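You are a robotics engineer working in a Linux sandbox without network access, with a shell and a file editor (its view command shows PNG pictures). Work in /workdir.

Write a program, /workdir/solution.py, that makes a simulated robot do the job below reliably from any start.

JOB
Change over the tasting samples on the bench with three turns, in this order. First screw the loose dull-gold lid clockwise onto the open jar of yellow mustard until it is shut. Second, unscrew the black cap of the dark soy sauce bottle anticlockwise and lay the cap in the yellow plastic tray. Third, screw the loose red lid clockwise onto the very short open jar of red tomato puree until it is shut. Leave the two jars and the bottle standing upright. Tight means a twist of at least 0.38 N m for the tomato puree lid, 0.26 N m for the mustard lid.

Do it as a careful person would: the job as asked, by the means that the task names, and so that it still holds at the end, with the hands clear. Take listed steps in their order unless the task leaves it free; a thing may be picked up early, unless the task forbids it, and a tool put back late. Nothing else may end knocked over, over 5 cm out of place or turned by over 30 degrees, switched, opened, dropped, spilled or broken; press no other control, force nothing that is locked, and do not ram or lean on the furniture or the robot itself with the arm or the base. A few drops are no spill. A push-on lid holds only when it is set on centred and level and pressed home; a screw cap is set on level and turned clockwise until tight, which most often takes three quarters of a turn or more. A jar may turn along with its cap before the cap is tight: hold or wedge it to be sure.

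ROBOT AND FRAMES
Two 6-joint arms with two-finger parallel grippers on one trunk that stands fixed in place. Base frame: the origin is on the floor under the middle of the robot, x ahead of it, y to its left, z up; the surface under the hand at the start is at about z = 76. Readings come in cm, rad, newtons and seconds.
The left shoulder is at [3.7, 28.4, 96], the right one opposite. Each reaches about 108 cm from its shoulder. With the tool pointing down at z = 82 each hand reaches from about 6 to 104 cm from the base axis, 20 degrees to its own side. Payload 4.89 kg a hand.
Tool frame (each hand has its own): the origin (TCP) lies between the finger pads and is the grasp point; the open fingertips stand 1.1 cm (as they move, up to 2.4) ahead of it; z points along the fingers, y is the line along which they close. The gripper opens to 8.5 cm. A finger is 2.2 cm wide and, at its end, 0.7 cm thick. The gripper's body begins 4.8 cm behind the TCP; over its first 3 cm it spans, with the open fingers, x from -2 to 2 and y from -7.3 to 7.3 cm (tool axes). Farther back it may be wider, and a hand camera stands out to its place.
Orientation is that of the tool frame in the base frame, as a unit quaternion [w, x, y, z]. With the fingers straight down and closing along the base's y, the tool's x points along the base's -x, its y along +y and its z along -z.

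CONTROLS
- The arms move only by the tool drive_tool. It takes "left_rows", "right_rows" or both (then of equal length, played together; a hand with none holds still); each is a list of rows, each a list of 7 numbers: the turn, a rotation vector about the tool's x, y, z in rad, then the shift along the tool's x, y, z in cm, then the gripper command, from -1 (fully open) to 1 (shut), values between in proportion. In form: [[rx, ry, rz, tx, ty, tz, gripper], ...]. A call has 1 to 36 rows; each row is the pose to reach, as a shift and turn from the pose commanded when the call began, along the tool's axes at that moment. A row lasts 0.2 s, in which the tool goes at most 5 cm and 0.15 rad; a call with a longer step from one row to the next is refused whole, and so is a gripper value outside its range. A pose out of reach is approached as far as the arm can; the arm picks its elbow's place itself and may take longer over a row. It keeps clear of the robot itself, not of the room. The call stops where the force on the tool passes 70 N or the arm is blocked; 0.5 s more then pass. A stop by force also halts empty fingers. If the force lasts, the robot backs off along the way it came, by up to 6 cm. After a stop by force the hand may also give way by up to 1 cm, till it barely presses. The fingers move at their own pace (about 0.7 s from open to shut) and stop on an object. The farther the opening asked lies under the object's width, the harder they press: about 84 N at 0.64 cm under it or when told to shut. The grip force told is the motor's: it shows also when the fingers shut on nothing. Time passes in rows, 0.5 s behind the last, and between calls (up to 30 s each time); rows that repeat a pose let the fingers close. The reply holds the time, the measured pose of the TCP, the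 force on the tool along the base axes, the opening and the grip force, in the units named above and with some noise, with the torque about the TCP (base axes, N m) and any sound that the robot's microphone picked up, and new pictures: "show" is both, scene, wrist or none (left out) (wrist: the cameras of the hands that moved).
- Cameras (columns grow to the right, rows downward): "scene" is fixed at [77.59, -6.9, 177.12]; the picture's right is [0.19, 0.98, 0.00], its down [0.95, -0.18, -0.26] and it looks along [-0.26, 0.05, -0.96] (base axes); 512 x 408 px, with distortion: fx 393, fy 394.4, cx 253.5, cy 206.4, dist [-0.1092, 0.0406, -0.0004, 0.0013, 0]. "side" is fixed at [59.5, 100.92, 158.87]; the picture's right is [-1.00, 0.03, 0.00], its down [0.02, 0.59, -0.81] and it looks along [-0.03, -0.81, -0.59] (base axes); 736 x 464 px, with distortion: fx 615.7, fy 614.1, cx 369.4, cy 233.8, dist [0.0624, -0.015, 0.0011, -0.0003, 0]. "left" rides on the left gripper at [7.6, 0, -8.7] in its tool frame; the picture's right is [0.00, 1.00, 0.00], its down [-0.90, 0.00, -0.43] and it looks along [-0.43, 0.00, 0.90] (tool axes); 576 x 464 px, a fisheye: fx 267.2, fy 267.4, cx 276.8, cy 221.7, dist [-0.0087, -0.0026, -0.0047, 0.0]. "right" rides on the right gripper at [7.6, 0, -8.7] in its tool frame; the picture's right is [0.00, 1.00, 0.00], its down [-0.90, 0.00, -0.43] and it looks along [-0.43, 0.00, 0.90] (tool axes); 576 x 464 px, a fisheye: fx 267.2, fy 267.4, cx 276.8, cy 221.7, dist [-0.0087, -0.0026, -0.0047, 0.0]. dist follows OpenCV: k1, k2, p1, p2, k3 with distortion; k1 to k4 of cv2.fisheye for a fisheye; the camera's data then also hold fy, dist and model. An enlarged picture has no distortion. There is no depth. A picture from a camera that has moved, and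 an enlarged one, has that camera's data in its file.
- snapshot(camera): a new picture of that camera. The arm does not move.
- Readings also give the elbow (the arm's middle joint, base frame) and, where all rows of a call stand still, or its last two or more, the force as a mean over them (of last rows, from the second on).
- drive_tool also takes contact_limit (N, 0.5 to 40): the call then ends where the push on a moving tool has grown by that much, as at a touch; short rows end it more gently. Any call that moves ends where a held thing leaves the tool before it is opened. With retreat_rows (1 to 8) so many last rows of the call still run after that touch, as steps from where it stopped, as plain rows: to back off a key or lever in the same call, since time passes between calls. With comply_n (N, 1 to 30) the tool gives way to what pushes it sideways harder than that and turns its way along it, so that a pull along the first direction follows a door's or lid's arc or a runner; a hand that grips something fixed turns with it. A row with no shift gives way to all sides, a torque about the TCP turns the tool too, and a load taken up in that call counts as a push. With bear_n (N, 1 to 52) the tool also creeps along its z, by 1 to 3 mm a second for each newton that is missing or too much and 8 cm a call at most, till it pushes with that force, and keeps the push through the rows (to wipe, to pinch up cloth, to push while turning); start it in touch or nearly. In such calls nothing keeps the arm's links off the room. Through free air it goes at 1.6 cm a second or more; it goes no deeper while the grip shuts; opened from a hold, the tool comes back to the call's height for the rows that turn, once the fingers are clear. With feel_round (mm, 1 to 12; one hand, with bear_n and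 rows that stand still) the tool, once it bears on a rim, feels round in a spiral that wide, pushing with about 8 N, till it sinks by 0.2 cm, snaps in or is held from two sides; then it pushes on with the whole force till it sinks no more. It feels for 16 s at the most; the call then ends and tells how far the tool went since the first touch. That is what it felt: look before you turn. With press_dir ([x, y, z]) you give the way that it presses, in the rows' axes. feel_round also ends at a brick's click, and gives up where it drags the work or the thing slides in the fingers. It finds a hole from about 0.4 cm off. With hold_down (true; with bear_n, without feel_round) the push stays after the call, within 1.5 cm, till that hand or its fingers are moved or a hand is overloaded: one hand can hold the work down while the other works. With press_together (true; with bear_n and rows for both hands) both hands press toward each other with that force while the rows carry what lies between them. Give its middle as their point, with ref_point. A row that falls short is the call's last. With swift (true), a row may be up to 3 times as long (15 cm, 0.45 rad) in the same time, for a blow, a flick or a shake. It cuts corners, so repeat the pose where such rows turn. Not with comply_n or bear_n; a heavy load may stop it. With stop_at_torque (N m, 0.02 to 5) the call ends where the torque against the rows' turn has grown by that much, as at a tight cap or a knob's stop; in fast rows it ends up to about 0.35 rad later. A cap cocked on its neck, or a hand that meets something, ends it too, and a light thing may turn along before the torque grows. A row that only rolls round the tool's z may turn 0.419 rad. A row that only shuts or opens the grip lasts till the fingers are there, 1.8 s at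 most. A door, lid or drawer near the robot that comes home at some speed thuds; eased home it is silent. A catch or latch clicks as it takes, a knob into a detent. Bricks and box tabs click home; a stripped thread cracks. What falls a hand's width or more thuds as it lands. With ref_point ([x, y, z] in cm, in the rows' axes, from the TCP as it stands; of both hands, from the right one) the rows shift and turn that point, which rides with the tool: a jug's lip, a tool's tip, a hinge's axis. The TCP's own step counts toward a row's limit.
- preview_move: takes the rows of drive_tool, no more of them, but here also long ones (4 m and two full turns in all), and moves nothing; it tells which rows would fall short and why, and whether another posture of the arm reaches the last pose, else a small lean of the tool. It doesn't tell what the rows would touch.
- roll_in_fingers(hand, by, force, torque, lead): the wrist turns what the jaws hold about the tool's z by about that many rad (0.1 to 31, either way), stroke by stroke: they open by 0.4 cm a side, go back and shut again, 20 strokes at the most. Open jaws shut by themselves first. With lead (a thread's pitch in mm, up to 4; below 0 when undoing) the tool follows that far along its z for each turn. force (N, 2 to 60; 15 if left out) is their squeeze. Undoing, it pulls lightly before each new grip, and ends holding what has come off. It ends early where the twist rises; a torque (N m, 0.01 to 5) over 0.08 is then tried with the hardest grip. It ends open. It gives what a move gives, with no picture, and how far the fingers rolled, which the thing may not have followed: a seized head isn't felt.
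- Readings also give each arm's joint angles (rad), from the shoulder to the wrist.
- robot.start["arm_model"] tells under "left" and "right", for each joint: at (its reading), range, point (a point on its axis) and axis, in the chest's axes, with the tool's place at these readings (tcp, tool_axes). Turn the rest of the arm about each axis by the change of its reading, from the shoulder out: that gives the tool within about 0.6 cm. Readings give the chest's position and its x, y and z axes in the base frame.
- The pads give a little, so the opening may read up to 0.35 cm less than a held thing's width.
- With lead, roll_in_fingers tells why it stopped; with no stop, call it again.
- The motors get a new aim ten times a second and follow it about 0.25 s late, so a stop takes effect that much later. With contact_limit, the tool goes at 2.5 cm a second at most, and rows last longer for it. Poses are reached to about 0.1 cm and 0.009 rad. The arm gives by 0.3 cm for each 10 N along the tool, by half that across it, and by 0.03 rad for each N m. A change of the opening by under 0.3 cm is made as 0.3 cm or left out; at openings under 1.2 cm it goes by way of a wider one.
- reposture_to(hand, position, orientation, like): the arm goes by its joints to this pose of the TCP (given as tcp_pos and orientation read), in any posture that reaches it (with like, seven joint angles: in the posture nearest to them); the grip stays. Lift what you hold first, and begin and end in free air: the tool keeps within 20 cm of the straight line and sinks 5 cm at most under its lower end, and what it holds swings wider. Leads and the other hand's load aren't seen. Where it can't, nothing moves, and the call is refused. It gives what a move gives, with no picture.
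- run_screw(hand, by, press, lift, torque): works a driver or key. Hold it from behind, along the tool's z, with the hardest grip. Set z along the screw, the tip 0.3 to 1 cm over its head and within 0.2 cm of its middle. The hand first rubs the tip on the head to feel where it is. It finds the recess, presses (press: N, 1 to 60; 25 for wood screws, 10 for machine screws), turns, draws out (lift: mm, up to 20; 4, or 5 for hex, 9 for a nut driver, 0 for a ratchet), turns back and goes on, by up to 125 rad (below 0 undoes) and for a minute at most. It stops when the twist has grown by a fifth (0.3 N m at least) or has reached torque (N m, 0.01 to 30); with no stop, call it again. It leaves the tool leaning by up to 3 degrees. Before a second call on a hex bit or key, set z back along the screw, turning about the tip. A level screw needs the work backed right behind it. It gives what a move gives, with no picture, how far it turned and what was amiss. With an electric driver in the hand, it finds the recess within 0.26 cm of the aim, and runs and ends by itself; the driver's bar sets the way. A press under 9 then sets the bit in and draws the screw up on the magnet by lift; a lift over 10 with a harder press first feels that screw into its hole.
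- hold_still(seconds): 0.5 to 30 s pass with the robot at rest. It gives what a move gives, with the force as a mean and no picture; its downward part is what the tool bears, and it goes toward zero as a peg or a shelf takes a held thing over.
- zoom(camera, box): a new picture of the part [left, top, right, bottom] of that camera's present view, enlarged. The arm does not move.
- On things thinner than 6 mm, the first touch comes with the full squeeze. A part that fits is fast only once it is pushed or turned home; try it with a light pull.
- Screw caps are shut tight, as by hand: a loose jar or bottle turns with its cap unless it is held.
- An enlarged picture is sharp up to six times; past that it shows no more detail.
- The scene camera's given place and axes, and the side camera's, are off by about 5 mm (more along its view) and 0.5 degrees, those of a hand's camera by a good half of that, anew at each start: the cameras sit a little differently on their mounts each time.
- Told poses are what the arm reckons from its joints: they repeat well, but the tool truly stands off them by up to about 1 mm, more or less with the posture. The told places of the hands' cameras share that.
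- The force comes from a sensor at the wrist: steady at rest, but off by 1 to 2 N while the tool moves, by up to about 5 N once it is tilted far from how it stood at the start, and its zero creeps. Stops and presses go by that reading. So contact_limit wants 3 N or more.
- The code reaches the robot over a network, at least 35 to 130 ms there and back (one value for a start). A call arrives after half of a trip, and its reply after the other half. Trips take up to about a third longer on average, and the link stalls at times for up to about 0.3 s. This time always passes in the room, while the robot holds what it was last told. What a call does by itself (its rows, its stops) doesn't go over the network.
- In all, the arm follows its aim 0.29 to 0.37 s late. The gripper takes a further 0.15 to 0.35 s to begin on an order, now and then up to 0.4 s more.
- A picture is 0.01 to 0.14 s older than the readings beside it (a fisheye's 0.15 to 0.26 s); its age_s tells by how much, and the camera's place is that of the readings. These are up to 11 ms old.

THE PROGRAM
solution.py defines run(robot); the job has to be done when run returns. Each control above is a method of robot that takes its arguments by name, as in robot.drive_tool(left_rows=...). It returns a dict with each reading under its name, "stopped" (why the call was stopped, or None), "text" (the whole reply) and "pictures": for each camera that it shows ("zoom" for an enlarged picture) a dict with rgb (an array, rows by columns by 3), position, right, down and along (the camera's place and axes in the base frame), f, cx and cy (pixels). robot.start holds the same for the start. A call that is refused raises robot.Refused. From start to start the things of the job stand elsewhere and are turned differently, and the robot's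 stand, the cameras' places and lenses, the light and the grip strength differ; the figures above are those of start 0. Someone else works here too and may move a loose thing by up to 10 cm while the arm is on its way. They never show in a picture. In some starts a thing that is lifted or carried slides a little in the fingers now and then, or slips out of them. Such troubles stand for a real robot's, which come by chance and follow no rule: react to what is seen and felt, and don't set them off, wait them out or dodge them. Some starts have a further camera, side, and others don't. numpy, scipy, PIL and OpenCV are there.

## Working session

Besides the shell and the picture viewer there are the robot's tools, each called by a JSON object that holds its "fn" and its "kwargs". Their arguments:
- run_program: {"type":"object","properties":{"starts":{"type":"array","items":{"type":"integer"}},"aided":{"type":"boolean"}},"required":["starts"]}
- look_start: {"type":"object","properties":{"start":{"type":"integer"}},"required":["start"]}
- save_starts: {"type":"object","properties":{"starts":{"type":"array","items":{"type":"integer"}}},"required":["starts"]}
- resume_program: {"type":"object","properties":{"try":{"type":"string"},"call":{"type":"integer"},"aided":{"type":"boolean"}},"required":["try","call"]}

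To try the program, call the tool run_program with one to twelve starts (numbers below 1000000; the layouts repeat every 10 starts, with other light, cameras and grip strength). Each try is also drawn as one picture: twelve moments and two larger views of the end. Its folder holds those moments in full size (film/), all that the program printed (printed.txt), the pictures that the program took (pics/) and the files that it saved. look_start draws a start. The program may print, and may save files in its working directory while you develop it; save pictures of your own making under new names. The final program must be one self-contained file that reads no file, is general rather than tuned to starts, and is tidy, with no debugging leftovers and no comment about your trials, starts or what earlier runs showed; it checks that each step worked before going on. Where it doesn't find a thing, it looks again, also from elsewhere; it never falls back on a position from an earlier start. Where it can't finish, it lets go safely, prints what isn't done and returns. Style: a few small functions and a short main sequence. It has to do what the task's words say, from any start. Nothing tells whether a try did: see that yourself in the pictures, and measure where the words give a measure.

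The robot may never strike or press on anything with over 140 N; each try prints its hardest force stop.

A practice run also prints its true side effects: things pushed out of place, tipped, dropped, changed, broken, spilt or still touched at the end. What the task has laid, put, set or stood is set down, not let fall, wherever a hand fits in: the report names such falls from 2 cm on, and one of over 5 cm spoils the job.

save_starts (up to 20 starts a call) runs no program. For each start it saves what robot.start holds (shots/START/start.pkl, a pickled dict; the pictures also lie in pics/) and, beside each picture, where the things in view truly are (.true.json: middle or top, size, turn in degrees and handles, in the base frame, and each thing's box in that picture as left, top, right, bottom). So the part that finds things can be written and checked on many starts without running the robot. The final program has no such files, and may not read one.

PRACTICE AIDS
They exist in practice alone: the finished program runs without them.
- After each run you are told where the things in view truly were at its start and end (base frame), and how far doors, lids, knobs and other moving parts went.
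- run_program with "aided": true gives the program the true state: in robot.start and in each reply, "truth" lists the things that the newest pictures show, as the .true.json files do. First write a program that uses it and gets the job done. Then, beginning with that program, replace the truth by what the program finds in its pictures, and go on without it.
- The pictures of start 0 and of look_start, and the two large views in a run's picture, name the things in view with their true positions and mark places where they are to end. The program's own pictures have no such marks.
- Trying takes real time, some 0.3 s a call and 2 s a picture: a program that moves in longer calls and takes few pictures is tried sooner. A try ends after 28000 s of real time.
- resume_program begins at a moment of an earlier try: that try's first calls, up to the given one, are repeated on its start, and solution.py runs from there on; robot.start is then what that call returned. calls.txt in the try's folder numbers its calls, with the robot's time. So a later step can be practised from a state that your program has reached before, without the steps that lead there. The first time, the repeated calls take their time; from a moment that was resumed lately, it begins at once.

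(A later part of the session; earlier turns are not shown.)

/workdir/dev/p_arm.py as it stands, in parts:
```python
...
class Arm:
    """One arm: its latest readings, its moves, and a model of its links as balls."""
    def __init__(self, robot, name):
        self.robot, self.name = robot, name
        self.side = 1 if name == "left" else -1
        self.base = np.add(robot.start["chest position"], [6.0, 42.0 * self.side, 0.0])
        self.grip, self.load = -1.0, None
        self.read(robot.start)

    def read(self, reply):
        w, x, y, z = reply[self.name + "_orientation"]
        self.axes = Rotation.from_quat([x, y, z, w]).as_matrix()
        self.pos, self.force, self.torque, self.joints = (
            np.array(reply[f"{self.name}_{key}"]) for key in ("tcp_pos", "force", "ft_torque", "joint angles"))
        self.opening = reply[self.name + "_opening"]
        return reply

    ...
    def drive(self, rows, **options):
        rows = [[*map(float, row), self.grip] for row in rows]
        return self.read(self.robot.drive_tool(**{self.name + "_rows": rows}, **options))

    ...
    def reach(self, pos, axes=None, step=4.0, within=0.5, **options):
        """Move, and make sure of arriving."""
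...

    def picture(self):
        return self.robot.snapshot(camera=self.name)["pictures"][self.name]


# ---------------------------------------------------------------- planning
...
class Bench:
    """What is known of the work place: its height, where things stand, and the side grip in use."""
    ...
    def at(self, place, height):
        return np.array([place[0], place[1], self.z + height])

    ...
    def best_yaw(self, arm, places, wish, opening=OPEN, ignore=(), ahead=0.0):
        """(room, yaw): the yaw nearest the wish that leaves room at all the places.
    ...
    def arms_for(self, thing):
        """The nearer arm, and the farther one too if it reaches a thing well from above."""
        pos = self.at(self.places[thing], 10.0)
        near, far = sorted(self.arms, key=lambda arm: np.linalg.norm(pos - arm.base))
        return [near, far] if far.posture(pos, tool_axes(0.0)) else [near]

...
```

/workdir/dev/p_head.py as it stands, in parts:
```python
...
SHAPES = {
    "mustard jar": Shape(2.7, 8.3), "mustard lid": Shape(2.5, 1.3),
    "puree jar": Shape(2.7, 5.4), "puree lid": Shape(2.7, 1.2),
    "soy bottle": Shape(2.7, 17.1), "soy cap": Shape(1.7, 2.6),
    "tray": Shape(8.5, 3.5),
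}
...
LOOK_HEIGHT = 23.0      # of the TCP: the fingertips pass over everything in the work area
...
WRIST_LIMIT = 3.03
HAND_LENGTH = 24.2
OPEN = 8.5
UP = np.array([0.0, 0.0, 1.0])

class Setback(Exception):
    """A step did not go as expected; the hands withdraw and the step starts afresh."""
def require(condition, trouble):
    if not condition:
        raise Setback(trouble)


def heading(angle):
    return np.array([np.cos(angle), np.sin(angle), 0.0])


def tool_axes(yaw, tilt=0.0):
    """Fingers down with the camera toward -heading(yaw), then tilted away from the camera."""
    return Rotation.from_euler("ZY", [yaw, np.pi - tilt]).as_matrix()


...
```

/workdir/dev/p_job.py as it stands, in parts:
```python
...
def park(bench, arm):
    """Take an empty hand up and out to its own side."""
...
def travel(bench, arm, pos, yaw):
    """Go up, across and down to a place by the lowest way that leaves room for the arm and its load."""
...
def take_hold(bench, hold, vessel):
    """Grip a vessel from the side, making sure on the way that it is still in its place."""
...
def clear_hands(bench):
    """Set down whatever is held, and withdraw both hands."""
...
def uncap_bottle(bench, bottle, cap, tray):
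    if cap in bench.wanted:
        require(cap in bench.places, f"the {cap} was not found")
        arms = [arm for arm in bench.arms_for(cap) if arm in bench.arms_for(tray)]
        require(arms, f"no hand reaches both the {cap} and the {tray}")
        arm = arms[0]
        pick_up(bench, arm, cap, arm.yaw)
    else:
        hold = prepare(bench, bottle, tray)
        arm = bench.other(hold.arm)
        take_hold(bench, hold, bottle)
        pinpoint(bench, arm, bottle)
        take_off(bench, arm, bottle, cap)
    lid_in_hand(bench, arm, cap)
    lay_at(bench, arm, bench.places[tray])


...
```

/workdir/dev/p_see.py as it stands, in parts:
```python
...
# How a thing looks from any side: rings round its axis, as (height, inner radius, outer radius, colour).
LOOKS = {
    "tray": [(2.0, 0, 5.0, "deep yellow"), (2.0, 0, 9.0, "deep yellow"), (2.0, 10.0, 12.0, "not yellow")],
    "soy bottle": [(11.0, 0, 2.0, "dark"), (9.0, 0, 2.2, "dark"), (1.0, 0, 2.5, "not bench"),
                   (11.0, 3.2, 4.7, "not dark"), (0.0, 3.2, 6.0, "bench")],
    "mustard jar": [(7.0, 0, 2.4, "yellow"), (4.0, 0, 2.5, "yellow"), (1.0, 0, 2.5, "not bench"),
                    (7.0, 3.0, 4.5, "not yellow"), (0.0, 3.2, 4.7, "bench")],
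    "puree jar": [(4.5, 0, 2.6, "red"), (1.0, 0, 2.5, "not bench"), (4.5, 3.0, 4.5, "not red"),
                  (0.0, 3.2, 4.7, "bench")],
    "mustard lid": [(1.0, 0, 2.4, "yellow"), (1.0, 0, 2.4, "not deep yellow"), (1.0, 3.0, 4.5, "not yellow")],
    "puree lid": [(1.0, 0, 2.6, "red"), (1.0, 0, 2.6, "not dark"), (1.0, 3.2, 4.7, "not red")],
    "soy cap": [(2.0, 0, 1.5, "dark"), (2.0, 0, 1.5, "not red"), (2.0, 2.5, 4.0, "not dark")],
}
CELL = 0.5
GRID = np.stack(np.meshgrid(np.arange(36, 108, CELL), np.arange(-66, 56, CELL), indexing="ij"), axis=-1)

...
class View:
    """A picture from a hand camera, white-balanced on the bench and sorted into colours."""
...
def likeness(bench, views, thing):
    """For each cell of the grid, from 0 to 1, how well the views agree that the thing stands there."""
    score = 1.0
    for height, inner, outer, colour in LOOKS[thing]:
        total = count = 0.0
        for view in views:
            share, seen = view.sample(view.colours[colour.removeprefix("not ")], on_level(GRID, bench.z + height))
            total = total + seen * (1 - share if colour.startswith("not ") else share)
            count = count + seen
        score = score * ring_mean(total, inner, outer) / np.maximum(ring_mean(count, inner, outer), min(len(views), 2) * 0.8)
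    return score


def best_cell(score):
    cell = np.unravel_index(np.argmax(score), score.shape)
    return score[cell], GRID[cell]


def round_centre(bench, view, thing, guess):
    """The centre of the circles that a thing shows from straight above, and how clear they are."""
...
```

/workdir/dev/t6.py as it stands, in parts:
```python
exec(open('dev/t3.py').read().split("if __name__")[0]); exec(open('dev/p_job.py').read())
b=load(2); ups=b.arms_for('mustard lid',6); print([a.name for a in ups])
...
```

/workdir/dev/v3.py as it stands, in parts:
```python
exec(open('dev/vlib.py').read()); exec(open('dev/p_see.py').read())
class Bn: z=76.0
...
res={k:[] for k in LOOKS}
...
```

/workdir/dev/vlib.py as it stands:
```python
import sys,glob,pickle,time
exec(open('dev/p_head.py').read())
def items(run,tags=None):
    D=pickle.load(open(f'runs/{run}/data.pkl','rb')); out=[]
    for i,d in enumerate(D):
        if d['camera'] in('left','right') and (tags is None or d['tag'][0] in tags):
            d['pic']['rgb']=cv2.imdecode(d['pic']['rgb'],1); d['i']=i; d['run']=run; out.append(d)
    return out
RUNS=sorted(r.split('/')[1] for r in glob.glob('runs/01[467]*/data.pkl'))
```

View /workdir/tmp/m.png

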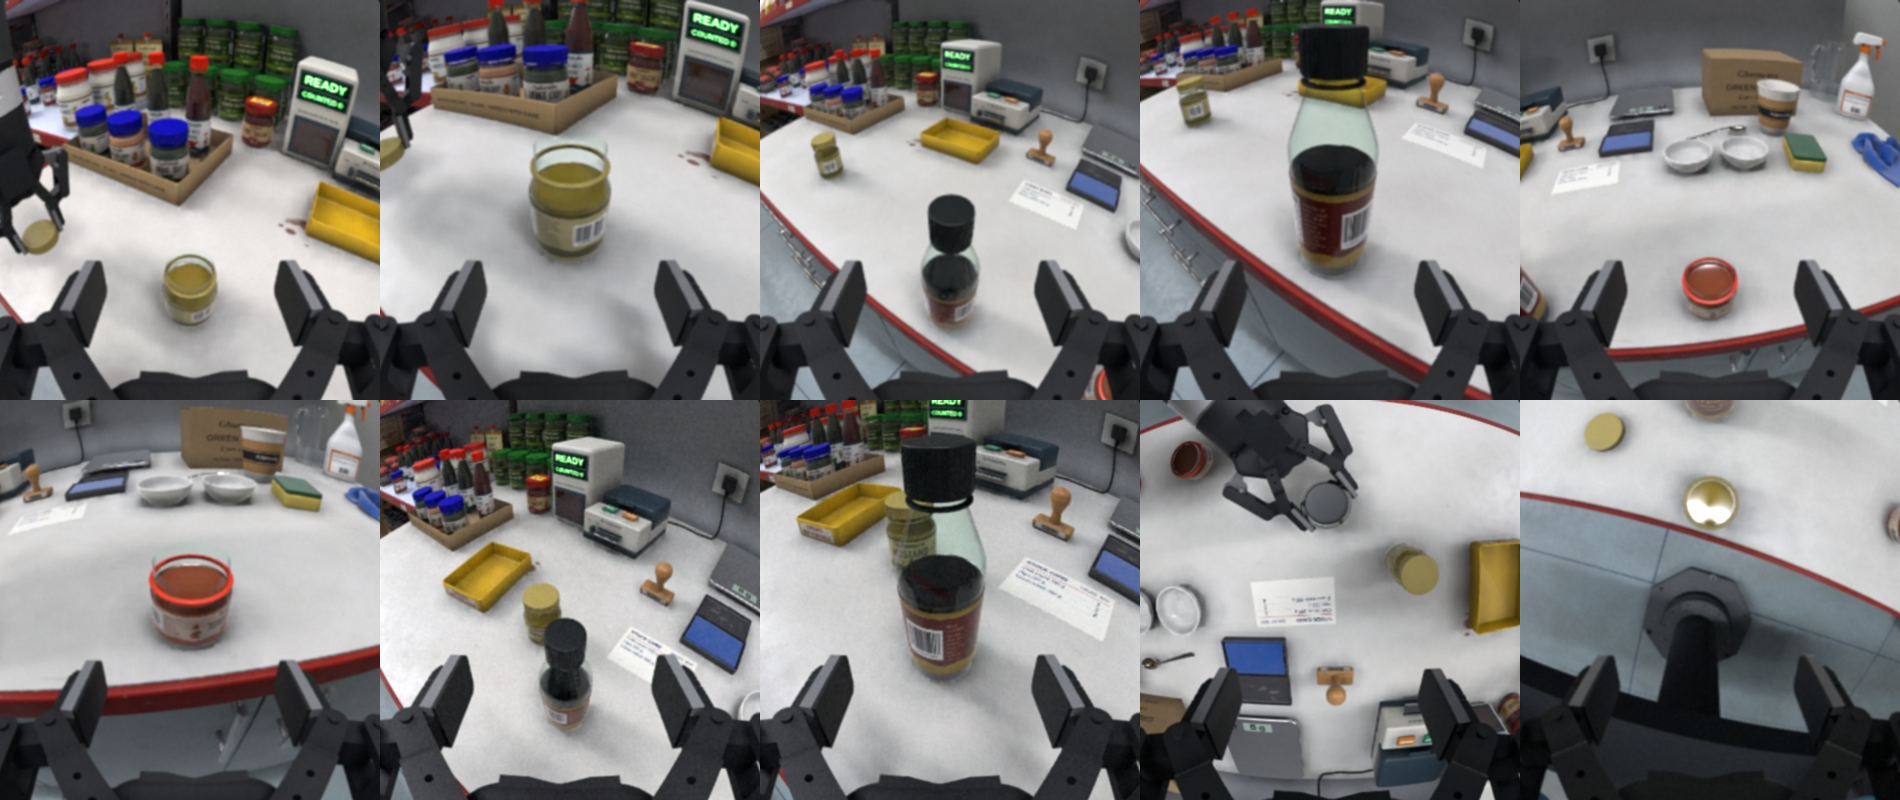

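```bash
cd /workdir && python3 - <<'EOF'
p='dev/p_see.py'; s=open(p).read()
a=s.index('LOOKS = {'); b=s.index("CELL =")
s=s[:a]+'''LOOKS = {
    "tray": [(2.0, 0, 5.0, "deep yellow"), (2.0, 0, 9.0, "deep yellow"), (2.0, 10.0, 12.0, "not yellow")],
    "mustard lid": [(1.0, 0, 2.4, "yellow"), (1.0, 0, 2.4, "not deep yellow"), (1.0, 3.0, 4.5, "not yellow")],
    "puree lid": [(1.0, 0, 2.6, "red"), (1.0, 0, 2.6, "not dark"), (1.0, 3.2, 4.7, "not red")],
    "soy bottle": [(9.0, 0, 2.3, "dark"), (5.0, 0, 2.5, "not bench"), (1.0, 0, 2.5, "not bench"),
                   (9.5, 3.0, 4.5, "not dark"), (9.5, 3.0, 5.5, "bench"), (0.0, 3.0, 5.5, "bench")],
    "mustard jar": [(6.0, 0, 2.4, "yellow"), (3.5, 0, 2.5, "yellow"), (1.0, 0, 2.5, "not bench"),
                    (6.5, 3.0, 4.5, "not yellow"), (0.0, 3.2, 4.7, "bench")],
    "puree jar": [(4.3, 0, 2.6, "red"), (1.0, 0, 2.5, "not bench"), (4.3, 3.0, 4.5, "not red"),
                  (0.0, 3.2, 4.7, "bench")],
    "soy cap": [(2.0, 0, 1.5, "dark"), (2.0, 0, 1.5, "not red"), (2.0, 2.5, 4.0, "not dark")],
}
'''+s[b:]
open(p,'w').write(s)
EOF
cat > dev/v6.py <<'EOF'
exec(open('dev/vlib.py').read()); exec(open('dev/p_see.py').read())
class Bn: z=76.0
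b=Bn(); res={}
for run in RUNS:
    D=items(run,['again'])
    for j in range(0,len(D),2):
        k=D[j]['tag'][1]; T=D[j]['true'][k][:2]; V=[View(d['pic']) for d in D[j:j+2]]
        for name,vs in (('hi',V[:1]),('lo',V[1:]),('both',V)):
            S=likeness(b,vs,k)
            def ratio(P):
                dist=np.linalg.norm(GRID-P,axis=2); return S[dist<1.0].max()/S[dist<11].max()
            res.setdefault((k,name),[]).append([S[np.linalg.norm(GRID-T,axis=2)<1].max(),ratio(T)]+[max(ratio(T+r*heading(a)[:2]) for a in np.arange(0,6.2,0.52)) for r in (2,3,4,6,9)])
for key,r in sorted(res.items()):
    r=np.array(r); print(key,'true score min %.2f ratio min %.2f'%(r[:,0].min(),r[:,1].min()),'moved worst-dir med',np.median(r[:,2:],0).round(2),'max',r[:,2:].max(0).round(2))
q={}
for run in RUNS[6:12]:
    for d in items(run,['pin']):
        k=d['tag'][1]
        if k=='soy cap':continue
        v=View(d['pic']); T=d['true'][k][:2]
        q.setdefault(k,[]).append([round_centre(b,v,k,T+r*heading(np.random.uniform(0,7))[:2])[1] for r in (0,2.5,4,7)])
for k,r in q.items(): r=np.array(r); print(k,r.min(0).round(3),r.max(0).round(3))
EOF
python3 dev/v6.py; python3 dev/v3.py
```

```text
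('mustard jar', 'both') true score min 0.29 ratio min 1.00 moved worst-dir med [0.85 0.48 0.19 0.02 0.  ] max [0.99 0.6  0.3  0.14 0.16]
('mustard jar', 'hi') true score min 0.41 ratio min 0.98 moved worst-dir med [0.84 0.39 0.13 0.01 0.  ] max [1.   0.55 0.28 0.05 0.1 ]
('mustard jar', 'lo') true score min 0.20 ratio min 1.00 moved worst-dir med [0.91 0.62 0.29 0.05 0.01] max [1.   0.71 0.42 0.25 0.19]
('puree jar', 'both') true score min 0.40 ratio min 1.00 moved worst-dir med [0.8  0.42 0.21 0.17 0.11] max [0.88 0.49 0.26 0.22 0.36]
('puree jar', 'hi') true score min 0.46 ratio min 1.00 moved worst-dir med [0.78 0.43 0.22 0.11 0.05] max [0.91 0.51 0.26 0.16 0.64]
('puree jar', 'lo') true score min 0.32 ratio min 0.98 moved worst-dir med [0.84 0.44 0.24 0.19 0.15] max [0.93 0.61 0.3  0.32 0.37]
('soy bottle', 'both') true score min 0.23 ratio min 1.00 moved worst-dir med [0.85 0.58 0.43 0.39 0.2 ] max [0.95 0.7  0.49 0.49 0.38]
('soy bottle', 'hi') true score min 0.18 ratio min 0.61 moved worst-dir med [0.83 0.68 0.73 0.8  0.34] max [0.96 0.92 1.   0.94 0.94]
('soy bottle', 'lo') true score min 0.27 ratio min 1.00 moved worst-dir med [0.85 0.51 0.25 0.09 0.05] max [0.99 0.69 0.42 0.34 0.24]
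mustard jar [0.12  0.053 0.023 0.006] [0.171 0.165 0.065 0.049]
mustard lid [0.103 0.05  0.013 0.008] [0.121 0.119 0.031 0.049]
soy bottle [0.08  0.048 0.021 0.005] [0.148 0.103 0.086 0.088]
puree jar [0.251 0.06  0.034 0.025] [0.27  0.143 0.065 0.236]
puree lid [0.222 0.055 0.028 0.029] [0.232 0.224 0.056 0.048]
tray n 38 true min/med 0.46 0.64 ('start25', 3) err med/max 0.72 1.30 ('start22', 1) false max 0.19 ('start28', 0, [100.0, 34.0]) worst ratio 0.36
mustard lid n 38 true min/med 0.87 0.95 ('start25', 0) err med/max 0.50 1.00 ('start24', 0) false max 0.69 ('start24', 2, [62.0, 31.0]) worst ratio 0.68
puree lid n 38 true min/med 0.83 0.93 ('start22', 0) err med/max 0.50 0.71 ('start23', 1) false max 0.74 ('start49', 0, [61.5, -46.5]) worst ratio 0.81
soy bottle n 38 true min/med 0.09 0.31 ('start30', 0) err med/max 0.43 1.35 ('start40', 0) false max 0.14 ('start22', 2, [79.5, -41.0]) worst ratio 1.43
mustard jar n 38 true min/med 0.24 0.39 ('start31', 0) err med/max 0.47 1.13 ('start23', 1) false max 0.17 ('start26', 2, [66.5, 25.0]) worst ratio 0.59
puree jar n 38 true min/med 0.37 0.48 ('start27', 0) err med/max 0.41 1.06 ('start25', 0) false max 0.20 ('start31', 0, [101.0, 46.5]) worst ratio 0.45
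soy cap n 38 true min/med 0.79 0.86 ('start28', 2) err med/max 0.50 1.43 ('start28', 2) false max 0.78 ('start22', 3, [93.0, -31.5]) worst ratio 0.97
```

```bash
cd /workdir && python3 - <<'EOF'
p='dev/p_see.py'; s=open(p).read()
s=s.replace('''CELL = 0.5
''','''CAP_ON_BOTTLE = [(16.0, 0, 1.5, "dark"), (17.0, 2.2, 3.5, "not dark")]
LEAST_LIKENESS = {"tray": 0.25, "mustard lid": 0.7, "puree lid": 0.7, "soy bottle": 0.08, "mustard jar": 0.15,
                  "puree jar": 0.2, "soy cap": 0.4}
# Places of the TCP, for the left hand, from which the bench is looked over: at first, and if a thing is missing.
VIEWPOINTS = ([(60.0, 38.0), (50.0, 22.0), (62.0, 6.0)], [(48.0, 38.0), (66.0, 22.0), (48.0, 6.0)])
CELL = 0.5
''')
s=s.replace('''    for height, inner, outer, colour in LOOKS[thing]:
''','''    capped = thing == "soy bottle" and "soy cap" not in bench.wanted
    for height, inner, outer, colour in LOOKS[thing] + CAP_ON_BOTTLE * capped:
''')
s+='''

def find_things(bench, views):
    """The places of those wanted things that the views show."""
    places, free = {}, np.ones(GRID.shape[:2], bool)
    for thing in [thing for thing in LOOKS if thing in bench.wanted]:
        score, place = best_cell(likeness(bench, views, thing) * free)
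        if score > LEAST_LIKENESS[thing]:
            places[thing] = place
            free &= (np.linalg.norm(GRID - place, axis=2) > SHAPES[thing].radius + 1.2) | (thing == "tray")
    return places


def survey(bench):
    """Look the bench over with both hands, and again from other places if a thing is missing."""
    views = []
    for viewpoints in VIEWPOINTS:
        for arm in bench.arms:
            for x, y in viewpoints:
                arm.reach(bench.at((x, y * arm.side), 36.0), tool_axes(0.0, 0.25), step=4.8)
                views.append(View(arm.picture('survey', list(bench.wanted))))
            park(bench, arm)
        bench.places = find_things(bench, views)
        if len(bench.places) == len(bench.wanted):
            break
    bench.first_places = {**bench.places, **bench.first_places}
    check(bench)


def confirm(bench, arm, thing):
    """Make sure, by a look from where the hand is, that a thing has not been moved."""
    score = likeness(bench, [View(arm.picture('again', thing))], thing)
    distance = np.linalg.norm(GRID - bench.places[thing], axis=2)
    require(score[distance < 1.2].max() > max(0.7 * score[distance < 11.0].max(), 0.03), f"the {thing} has been moved")


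def look_down(bench, arm, thing, wish):
    """Bring the camera straight above a round thing; returns its centre as this camera tells it, and the yaw."""
    centre = bench.places[thing]
    for _ in range(3):
        above = bench.at(centre, max(LOOK_HEIGHT, SHAPES[thing].height + 13.0))
        room, wish = bench.best_yaw(arm, [above], wish, ahead=CAMERA_OFFSET)
        require(room > 1.0, f"the {thing} cannot be looked at from above")
        travel(bench, arm, above + CAMERA_OFFSET * heading(wish), wish)
        centre, clarity = round_centre(bench, View(arm.picture('pin', thing, centre)), thing, centre)
        require(clarity > 0.06 and np.linalg.norm(centre - bench.places[thing]) < 2.2, f"the {thing} has been moved")
        if np.linalg.norm(centre - above[:2]) < 0.7:
            return centre, wish
    raise Setback(f"the {thing} is not seen clearly")


def plane_turn(yaw):
    return np.array([heading(yaw)[:2], heading(yaw + np.pi / 2)[:2]]).T


def pinpoint(bench, arm, thing):
    """Measure the place of a round thing to about a millimetre.

    A camera sits a little off on its mount; two looks at one thing with the hand turned round tell by how much."""
    if arm.bias is None:
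        near = min((other for other in bench.places if other not in ("tray", "soy cap")),
                   key=lambda other: np.linalg.norm(bench.places[other] - (55.0, 25.0 * arm.side)))
        (first, yaw), (second, other_yaw) = (look_down(bench, arm, near, wish) for wish in (-np.pi / 2, np.pi / 2))
        require(abs(yaw - other_yaw) > 1.0, f"the {arm.name} camera could not be calibrated")
        arm.bias = np.linalg.solve(plane_turn(yaw) - plane_turn(other_yaw), first - second)
    centre, yaw = look_down(bench, arm, thing, arm.yaw)
    bench.places[thing] = centre - plane_turn(yaw) @ arm.bias
    check(bench, thing)
'''
open(p,'w').write(s)
p='dev/p_head.py'; s=open(p).read()
s=s.replace("HAND_LENGTH = 24.2\n","HAND_LENGTH = 24.2\nCAMERA_OFFSET = 7.6\n")
open(p,'w').write(s)
p='dev/p_arm.py'; s=open(p).read()
s=s.replace("self.grip, self.load = -1.0, None","self.grip, self.load, self.bias = -1.0, None, None")
s=s.replace('''    def picture(self):
''','''    def picture(self):
        """A picture from the hand's camera, after a pause, since pictures lag behind the readings."""
        self.drive([np.zeros(6)] * 2)
''')
open(p,'w').write(s)
p='dev/p_job.py'; s=open(p).read()
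s=s.replace('''        take_hold(bench, hold, bottle)
        pinpoint(bench, arm, bottle)
''','''        pinpoint(bench, arm, bottle)
        park(bench, arm)
        take_hold(bench, hold, bottle)
''')
open(p,'w').write(s)
EOF
cat > dev/hook.py <<'EOF'

import pickle
TRUE={}; DATA=[]; BENCH=[]
NAMES={'mustard jar':'mustard jar','mustard lid':'mustard lid','soy bottle':'soy sauce bottle','soy cap':'soy sauce cap','puree jar':'tomato puree jar','puree lid':'tomato puree lid','tray':'tester tray'}
def snap(bench,camera,tag):
    o=bench.robot.snapshot(camera=camera)
    for t in o.get('truth',[]):
        for k,n in NAMES.items():
            if t['name']==n:
                c=np.array(t.get('centre',t.get('top')))
                if k in TRUE and k in bench.places and np.linalg.norm(c[:2]-TRUE[k][:2])>1 and np.linalg.norm(c[:2]-bench.places[k])>2: print('   [truth] moved',k,TRUE[k],c,tag[0])
                TRUE[k]=c; TRUE[k+'_t']=(t.get('tilt'),t.get('yaw'))
    p=dict(o['pictures'][camera]); p['rgb']=cv2.imencode('.png',p['rgb'])[1]
    DATA.append(dict(tag=tag,camera=camera,pic=p,true=dict(TRUE),arms={a.name:(a.pos,a.axes,a.opening) for a in bench.arms}))
    pickle.dump(DATA,open('data.pkl','wb'))
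    return o
_init=Bench.__init__
def _i(s,r): _init(s,r); BENCH.append(s)
Bench.__init__=_i
def _picture(self,*tag):
    self.drive([np.zeros(6)]*2); return snap(BENCH[0],self.name,tag or ('pic',))['pictures'][self.name]
Arm.picture=_picture
def log(what,reply,arm,*more):
    print(' ',what,'z%.2f'%arm.pos[2],end=';')
def log_all(bench):
    snap(bench,'scene',('setback',)); print('  ',[(a.pos.tolist(),a.opening) for a in bench.arms])
def check(bench,thing=None):
    if not TRUE: return
    if thing: print(' pin',thing,np.round(bench.places[thing]-TRUE[thing][:2],2).tolist(),end=';')
    else: print('\nsurvey',[round(float(np.linalg.norm(bench.places[k]-TRUE[k][:2])),1) if k in bench.places else k+' MISSING' for k in bench.wanted],end=';')
def lid_in_hand(bench,arm,lid):
    if TRUE:
        snap(bench,arm.name,('hand',lid)); o=arm.axes.T@(TRUE[lid]-arm.pos); (np.hypot(*o[:2])>0.2 or TRUE[lid+'_t'][0]>1 or o[2]<1.2) and print(' in hand',lid,np.round(o,2),TRUE[lid+'_t'],arm.opening,end=';')
Bench.is_bare=lambda b,spot: -7<spot[0]-b.first_places['mustard lid'][0]<9
EOF
cat > dev/e9.py <<'EOF'
def run(robot):
    bench=Bench(robot); clear_hands(bench); survey(bench)
    for arm in bench.arms:
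        for thing in ("mustard jar","soy bottle","puree jar"):
            if thing in bench.places and bench.arms_for(thing)[0] is arm:
                try: pinpoint(bench,arm,thing)
                except Setback as e: print(thing,e)
        park(bench,arm)
EOF
cat dev/p_head.py dev/p_arm.py dev/p_see.py dev/hook.py dev/p_job.py dev/e9.py > solution.py
```

```text
(no output)
```

{"fn": "run_program", "kwargs": {"starts": [50,51,57,58,59], "aided": true}}

```text
start 50: the program ran to its end; ended at 59 s after 40 calls; force stops 0; side effects: none; picture: runs/018_start50/film.png
truly, at the start (base frame, cm): mustard jar middle [66.8, -0.7, 80.1], turned -38.0 degrees; soy sauce bottle middle [49.0, -5.1, 84.4], turned 89.0 degrees; tester tray top [81.4, 20.0, 76.4], turned -123.0 degrees; tomato puree jar middle [64.5, -13.2, 78.7], turned -15.0 degrees; soy sauce cap middle [49.0, -5.1, 91.8], turned 89.0 degrees; tomato puree lid middle [55.0, -29.0, 76.6], turned -90.0 degrees; sponge middle [77.0, -42.0, 77.6]; tasting dish middle [77.0, -30.0, 77.5], turned -90.0 degrees; mustard lid middle [55.0, 25.0, 76.6], turned -90.0 degrees; paper cup middle [89.0, -40.0, 81.6], turned -90.0 degrees; tasting dish middle [77.0, -20.0, 77.5], turned -90.0 degrees
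truly, at the end (base frame, cm): mustard jar middle [66.8, -0.7, 80.1], turned -38.0 degrees; soy sauce bottle middle [49.0, -5.1, 84.4], turned 89.0 degrees; tester tray top [81.4, 20.0, 76.4], turned -123.0 degrees; tomato puree jar middle [64.5, -13.2, 78.7], turned -15.0 degrees; tomato puree lid middle [55.0, -29.0, 76.6], turned -90.0 degrees
truly, parts that move: clear key slides from 0 (shut) to 3 (open) mm: -0 at the start, -0 to -0 on the way, -0 at the end; power switch slides from 0 (shut) to 10 (open) mm: 10 at the start, 10 to 10 on the way, 10 at the end; print key slides from 0 (shut) to 3 (open) mm: -0 at the start, -0 to -0 on the way, -0 at the end

survey [0.4, 0.5, 0.3, 0.0, 0.1, 0.1]; pin mustard jar [-0.02, -0.02]; pin soy bottle [-0.14, -0.04]; pin puree jar [-0.02, -0.05];

start 51: the program ran to its end; ended at 76 s after 51 calls; force stops 0; side effects: none; picture: runs/018_start51/film.png
truly, at the start (base frame, cm): mustard jar middle [49.5, 10.1, 80.1], turned -136.0 degrees; soy sauce bottle middle [61.5, 14.0, 84.4], turned -64.0 degrees; tester tray top [75.9, 23.7, 76.4], turned 140.0 degrees; tomato puree jar middle [57.4, -15.0, 78.7], turned 15.0 degrees; soy sauce cap middle [61.5, 14.0, 91.8], turned -64.0 degrees; tomato puree lid middle [55.0, -29.0, 76.6], turned -90.0 degrees; mustard lid middle [55.0, 25.0, 76.6], turned -90.0 degrees; tasting dish middle [77.0, -20.0, 77.5], turned -90.0 degrees; tasting dish middle [77.0, -30.0, 77.5], turned -90.0 degrees
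truly, at the end (base frame, cm): mustard jar middle [49.5, 10.1, 80.1], turned -136.0 degrees; soy sauce bottle middle [61.5, 14.0, 84.4], turned -64.0 degrees; tester tray top [75.9, 23.7, 76.4], turned 140.0 degrees; tomato puree jar middle [57.4, -15.0, 78.7], turned 15.0 degrees; tomato puree lid middle [55.0, -29.0, 76.6], turned -90.0 degrees
truly, parts that move: power switch slides from 0 (shut) to 10 (open) mm: 10 at the start, 10 to 10 on the way, 10 at the end; print key slides from 0 (shut) to 3 (open) mm: -0 at the start, -0 to -0 on the way, -0 at the end; clear key slides from 0 (shut) to 3 (open) mm: -0 at the start, -0 to -0 on the way, -0 at the end

survey [0.5, 0.5, 0.1, 0.0, 0.0, 0.7]; pin mustard jar [0.05, -0.11]; pin soy bottle [-0.03, -0.1]; pin puree jar [0.04, -0.06];

start 57: the program ran to its end; ended at 71 s after 48 calls; force stops 0; side effects: none; picture: runs/018_start57/film.png
truly, at the start (base frame, cm): mustard jar middle [88.1, 12.0, 80.1], turned 12.0 degrees; soy sauce bottle middle [57.9, 4.4, 84.4], turned -69.0 degrees; tester tray top [89.3, 28.8, 76.4], turned 54.0 degrees; tomato puree jar middle [59.1, -17.5, 78.7], turned -130.0 degrees; soy sauce cap middle [57.9, 4.4, 91.8], turned -69.0 degrees; tomato puree lid middle [65.0, -34.0, 76.6], turned -90.0 degrees; mustard lid middle [65.0, 20.0, 76.6], turned -90.0 degrees; tasting dish middle [87.0, -25.0, 77.5], turned -90.0 degrees; tasting dish middle [87.0, -35.0, 77.5], turned -90.0 degrees
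truly, at the end (base frame, cm): mustard jar middle [88.1, 12.0, 80.1], turned 12.0 degrees; soy sauce bottle middle [57.9, 4.4, 84.4], turned -69.0 degrees; tester tray top [89.3, 28.8, 76.4], turned 54.0 degrees; tomato puree jar middle [59.1, -17.5, 78.7], turned -130.0 degrees
truly, parts that move: power switch slides from 0 (shut) to 10 (open) mm: 10 at the start, 10 to 10 on the way, 10 at the end; print key slides from 0 (shut) to 3 (open) mm: -0 at the start, -0 to -0 on the way, -0 at the end; clear key slides from 0 (shut) to 3 (open) mm: -0 at the start, -0 to -0 on the way, -0 at the end; label printer hood turns from 0 (shut) to 100 (open) degrees: -0 at the start, -0 to -0 on the way, -0 at the end

survey [0.5, 0.0, 0.1, 0.0, 0.4, 0.7]; pin mustard jar [0.05, -0.02]; pin soy bottle [-0.13, -0.14]; pin puree jar [0.11, -0.01];

start 58: the program ran to its end; ended at 74 s after 52 calls; force stops 0; side effects: none; picture: runs/018_start58/film.png
truly, at the start (base frame, cm): mustard jar middle [83.0, 27.9, 80.1], turned -89.0 degrees; soy sauce bottle middle [60.8, -12.8, 84.4], turned 61.0 degrees; tester tray top [94.4, 28.0, 76.4], turned -171.0 degrees; tomato puree jar middle [59.2, -43.7, 78.7], turned 168.0 degrees; soy sauce cap middle [60.8, -12.8, 91.8], turned 61.0 degrees; mustard lid middle [65.0, 20.0, 76.6], turned -90.0 degrees; tomato puree lid middle [65.0, -34.0, 76.6], turned -90.0 degrees
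truly, at the end (base frame, cm): mustard jar middle [83.0, 27.9, 80.1], turned -89.0 degrees; soy sauce bottle middle [60.8, -12.8, 84.4], turned 61.0 degrees; tester tray top [94.4, 28.0, 76.4], turned -171.0 degrees; tomato puree jar middle [59.2, -43.7, 78.7], turned 168.0 degrees
truly, parts that move: power switch slides from 0 (shut) to 10 (open) mm: 10 at the start, 10 to 10 on the way, 10 at the end

survey [0.5, 0.0, 0.9, 0.5, 0.3, 1.2]; pin mustard jar [-0.05, -0.02]; pin soy bottle [-0.04, 0.04]; pin puree jar [0.02, 0.0];

start 59: the program ran to its end; ended at 78 s after 57 calls; force stops 0; side effects: none; picture: runs/018_start59/film.png
truly, at the start (base frame, cm): mustard jar middle [76.6, 4.2, 80.1], turned -133.0 degrees; soy sauce bottle middle [71.9, 14.7, 84.4], turned -171.0 degrees; tester tray top [83.5, 32.9, 76.4], turned 45.0 degrees; tomato puree jar middle [60.9, -45.3, 78.7], turned -110.0 degrees; soy sauce cap middle [71.9, 14.7, 91.8], turned -171.0 degrees; mustard lid middle [60.0, 20.0, 76.6], turned -90.0 degrees; tomato puree lid middle [60.0, -34.0, 76.6], turned -90.0 degrees; tray for opened packs middle [83.5, 32.9, 77.7], turned 45.0 degrees; mint dip lid middle [83.7, 49.2, 85.8], turned -58.0 degrees
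truly, at the end (base frame, cm): mustard jar middle [76.6, 4.2, 80.1], turned -133.0 degrees; soy sauce bottle middle [71.9, 14.7, 84.4], turned -171.0 degrees; tester tray top [83.5, 32.9, 76.4], turned 45.0 degrees; tomato puree jar middle [60.9, -45.3, 78.7], turned -110.0 degrees; tomato puree lid middle [60.0, -34.0, 76.6], turned -90.0 degrees
truly, parts that move: clear key slides from 0 (shut) to 3 (open) mm: -0 at the start, -0 to -0 on the way, -0 at the end; power switch slides from 0 (shut) to 10 (open) mm: 10 at the start, 10 to 10 on the way, 10 at the end; print key slides from 0 (shut) to 3 (open) mm: -0 at the start, -0 to -0 on the way, -0 at the end; label printer hood turns from 0 (shut) to 100 (open) degrees: -0 at the start, -0 to -0 on the way, -0 at the end

survey [1.1, 0.5, 0.9, 0.5, 0.9, 0.5]; pin mustard jar [-0.11, 0.09]; pin soy bottle [-0.27, -0.0]; pin puree jar [-0.06, 0.01];
```

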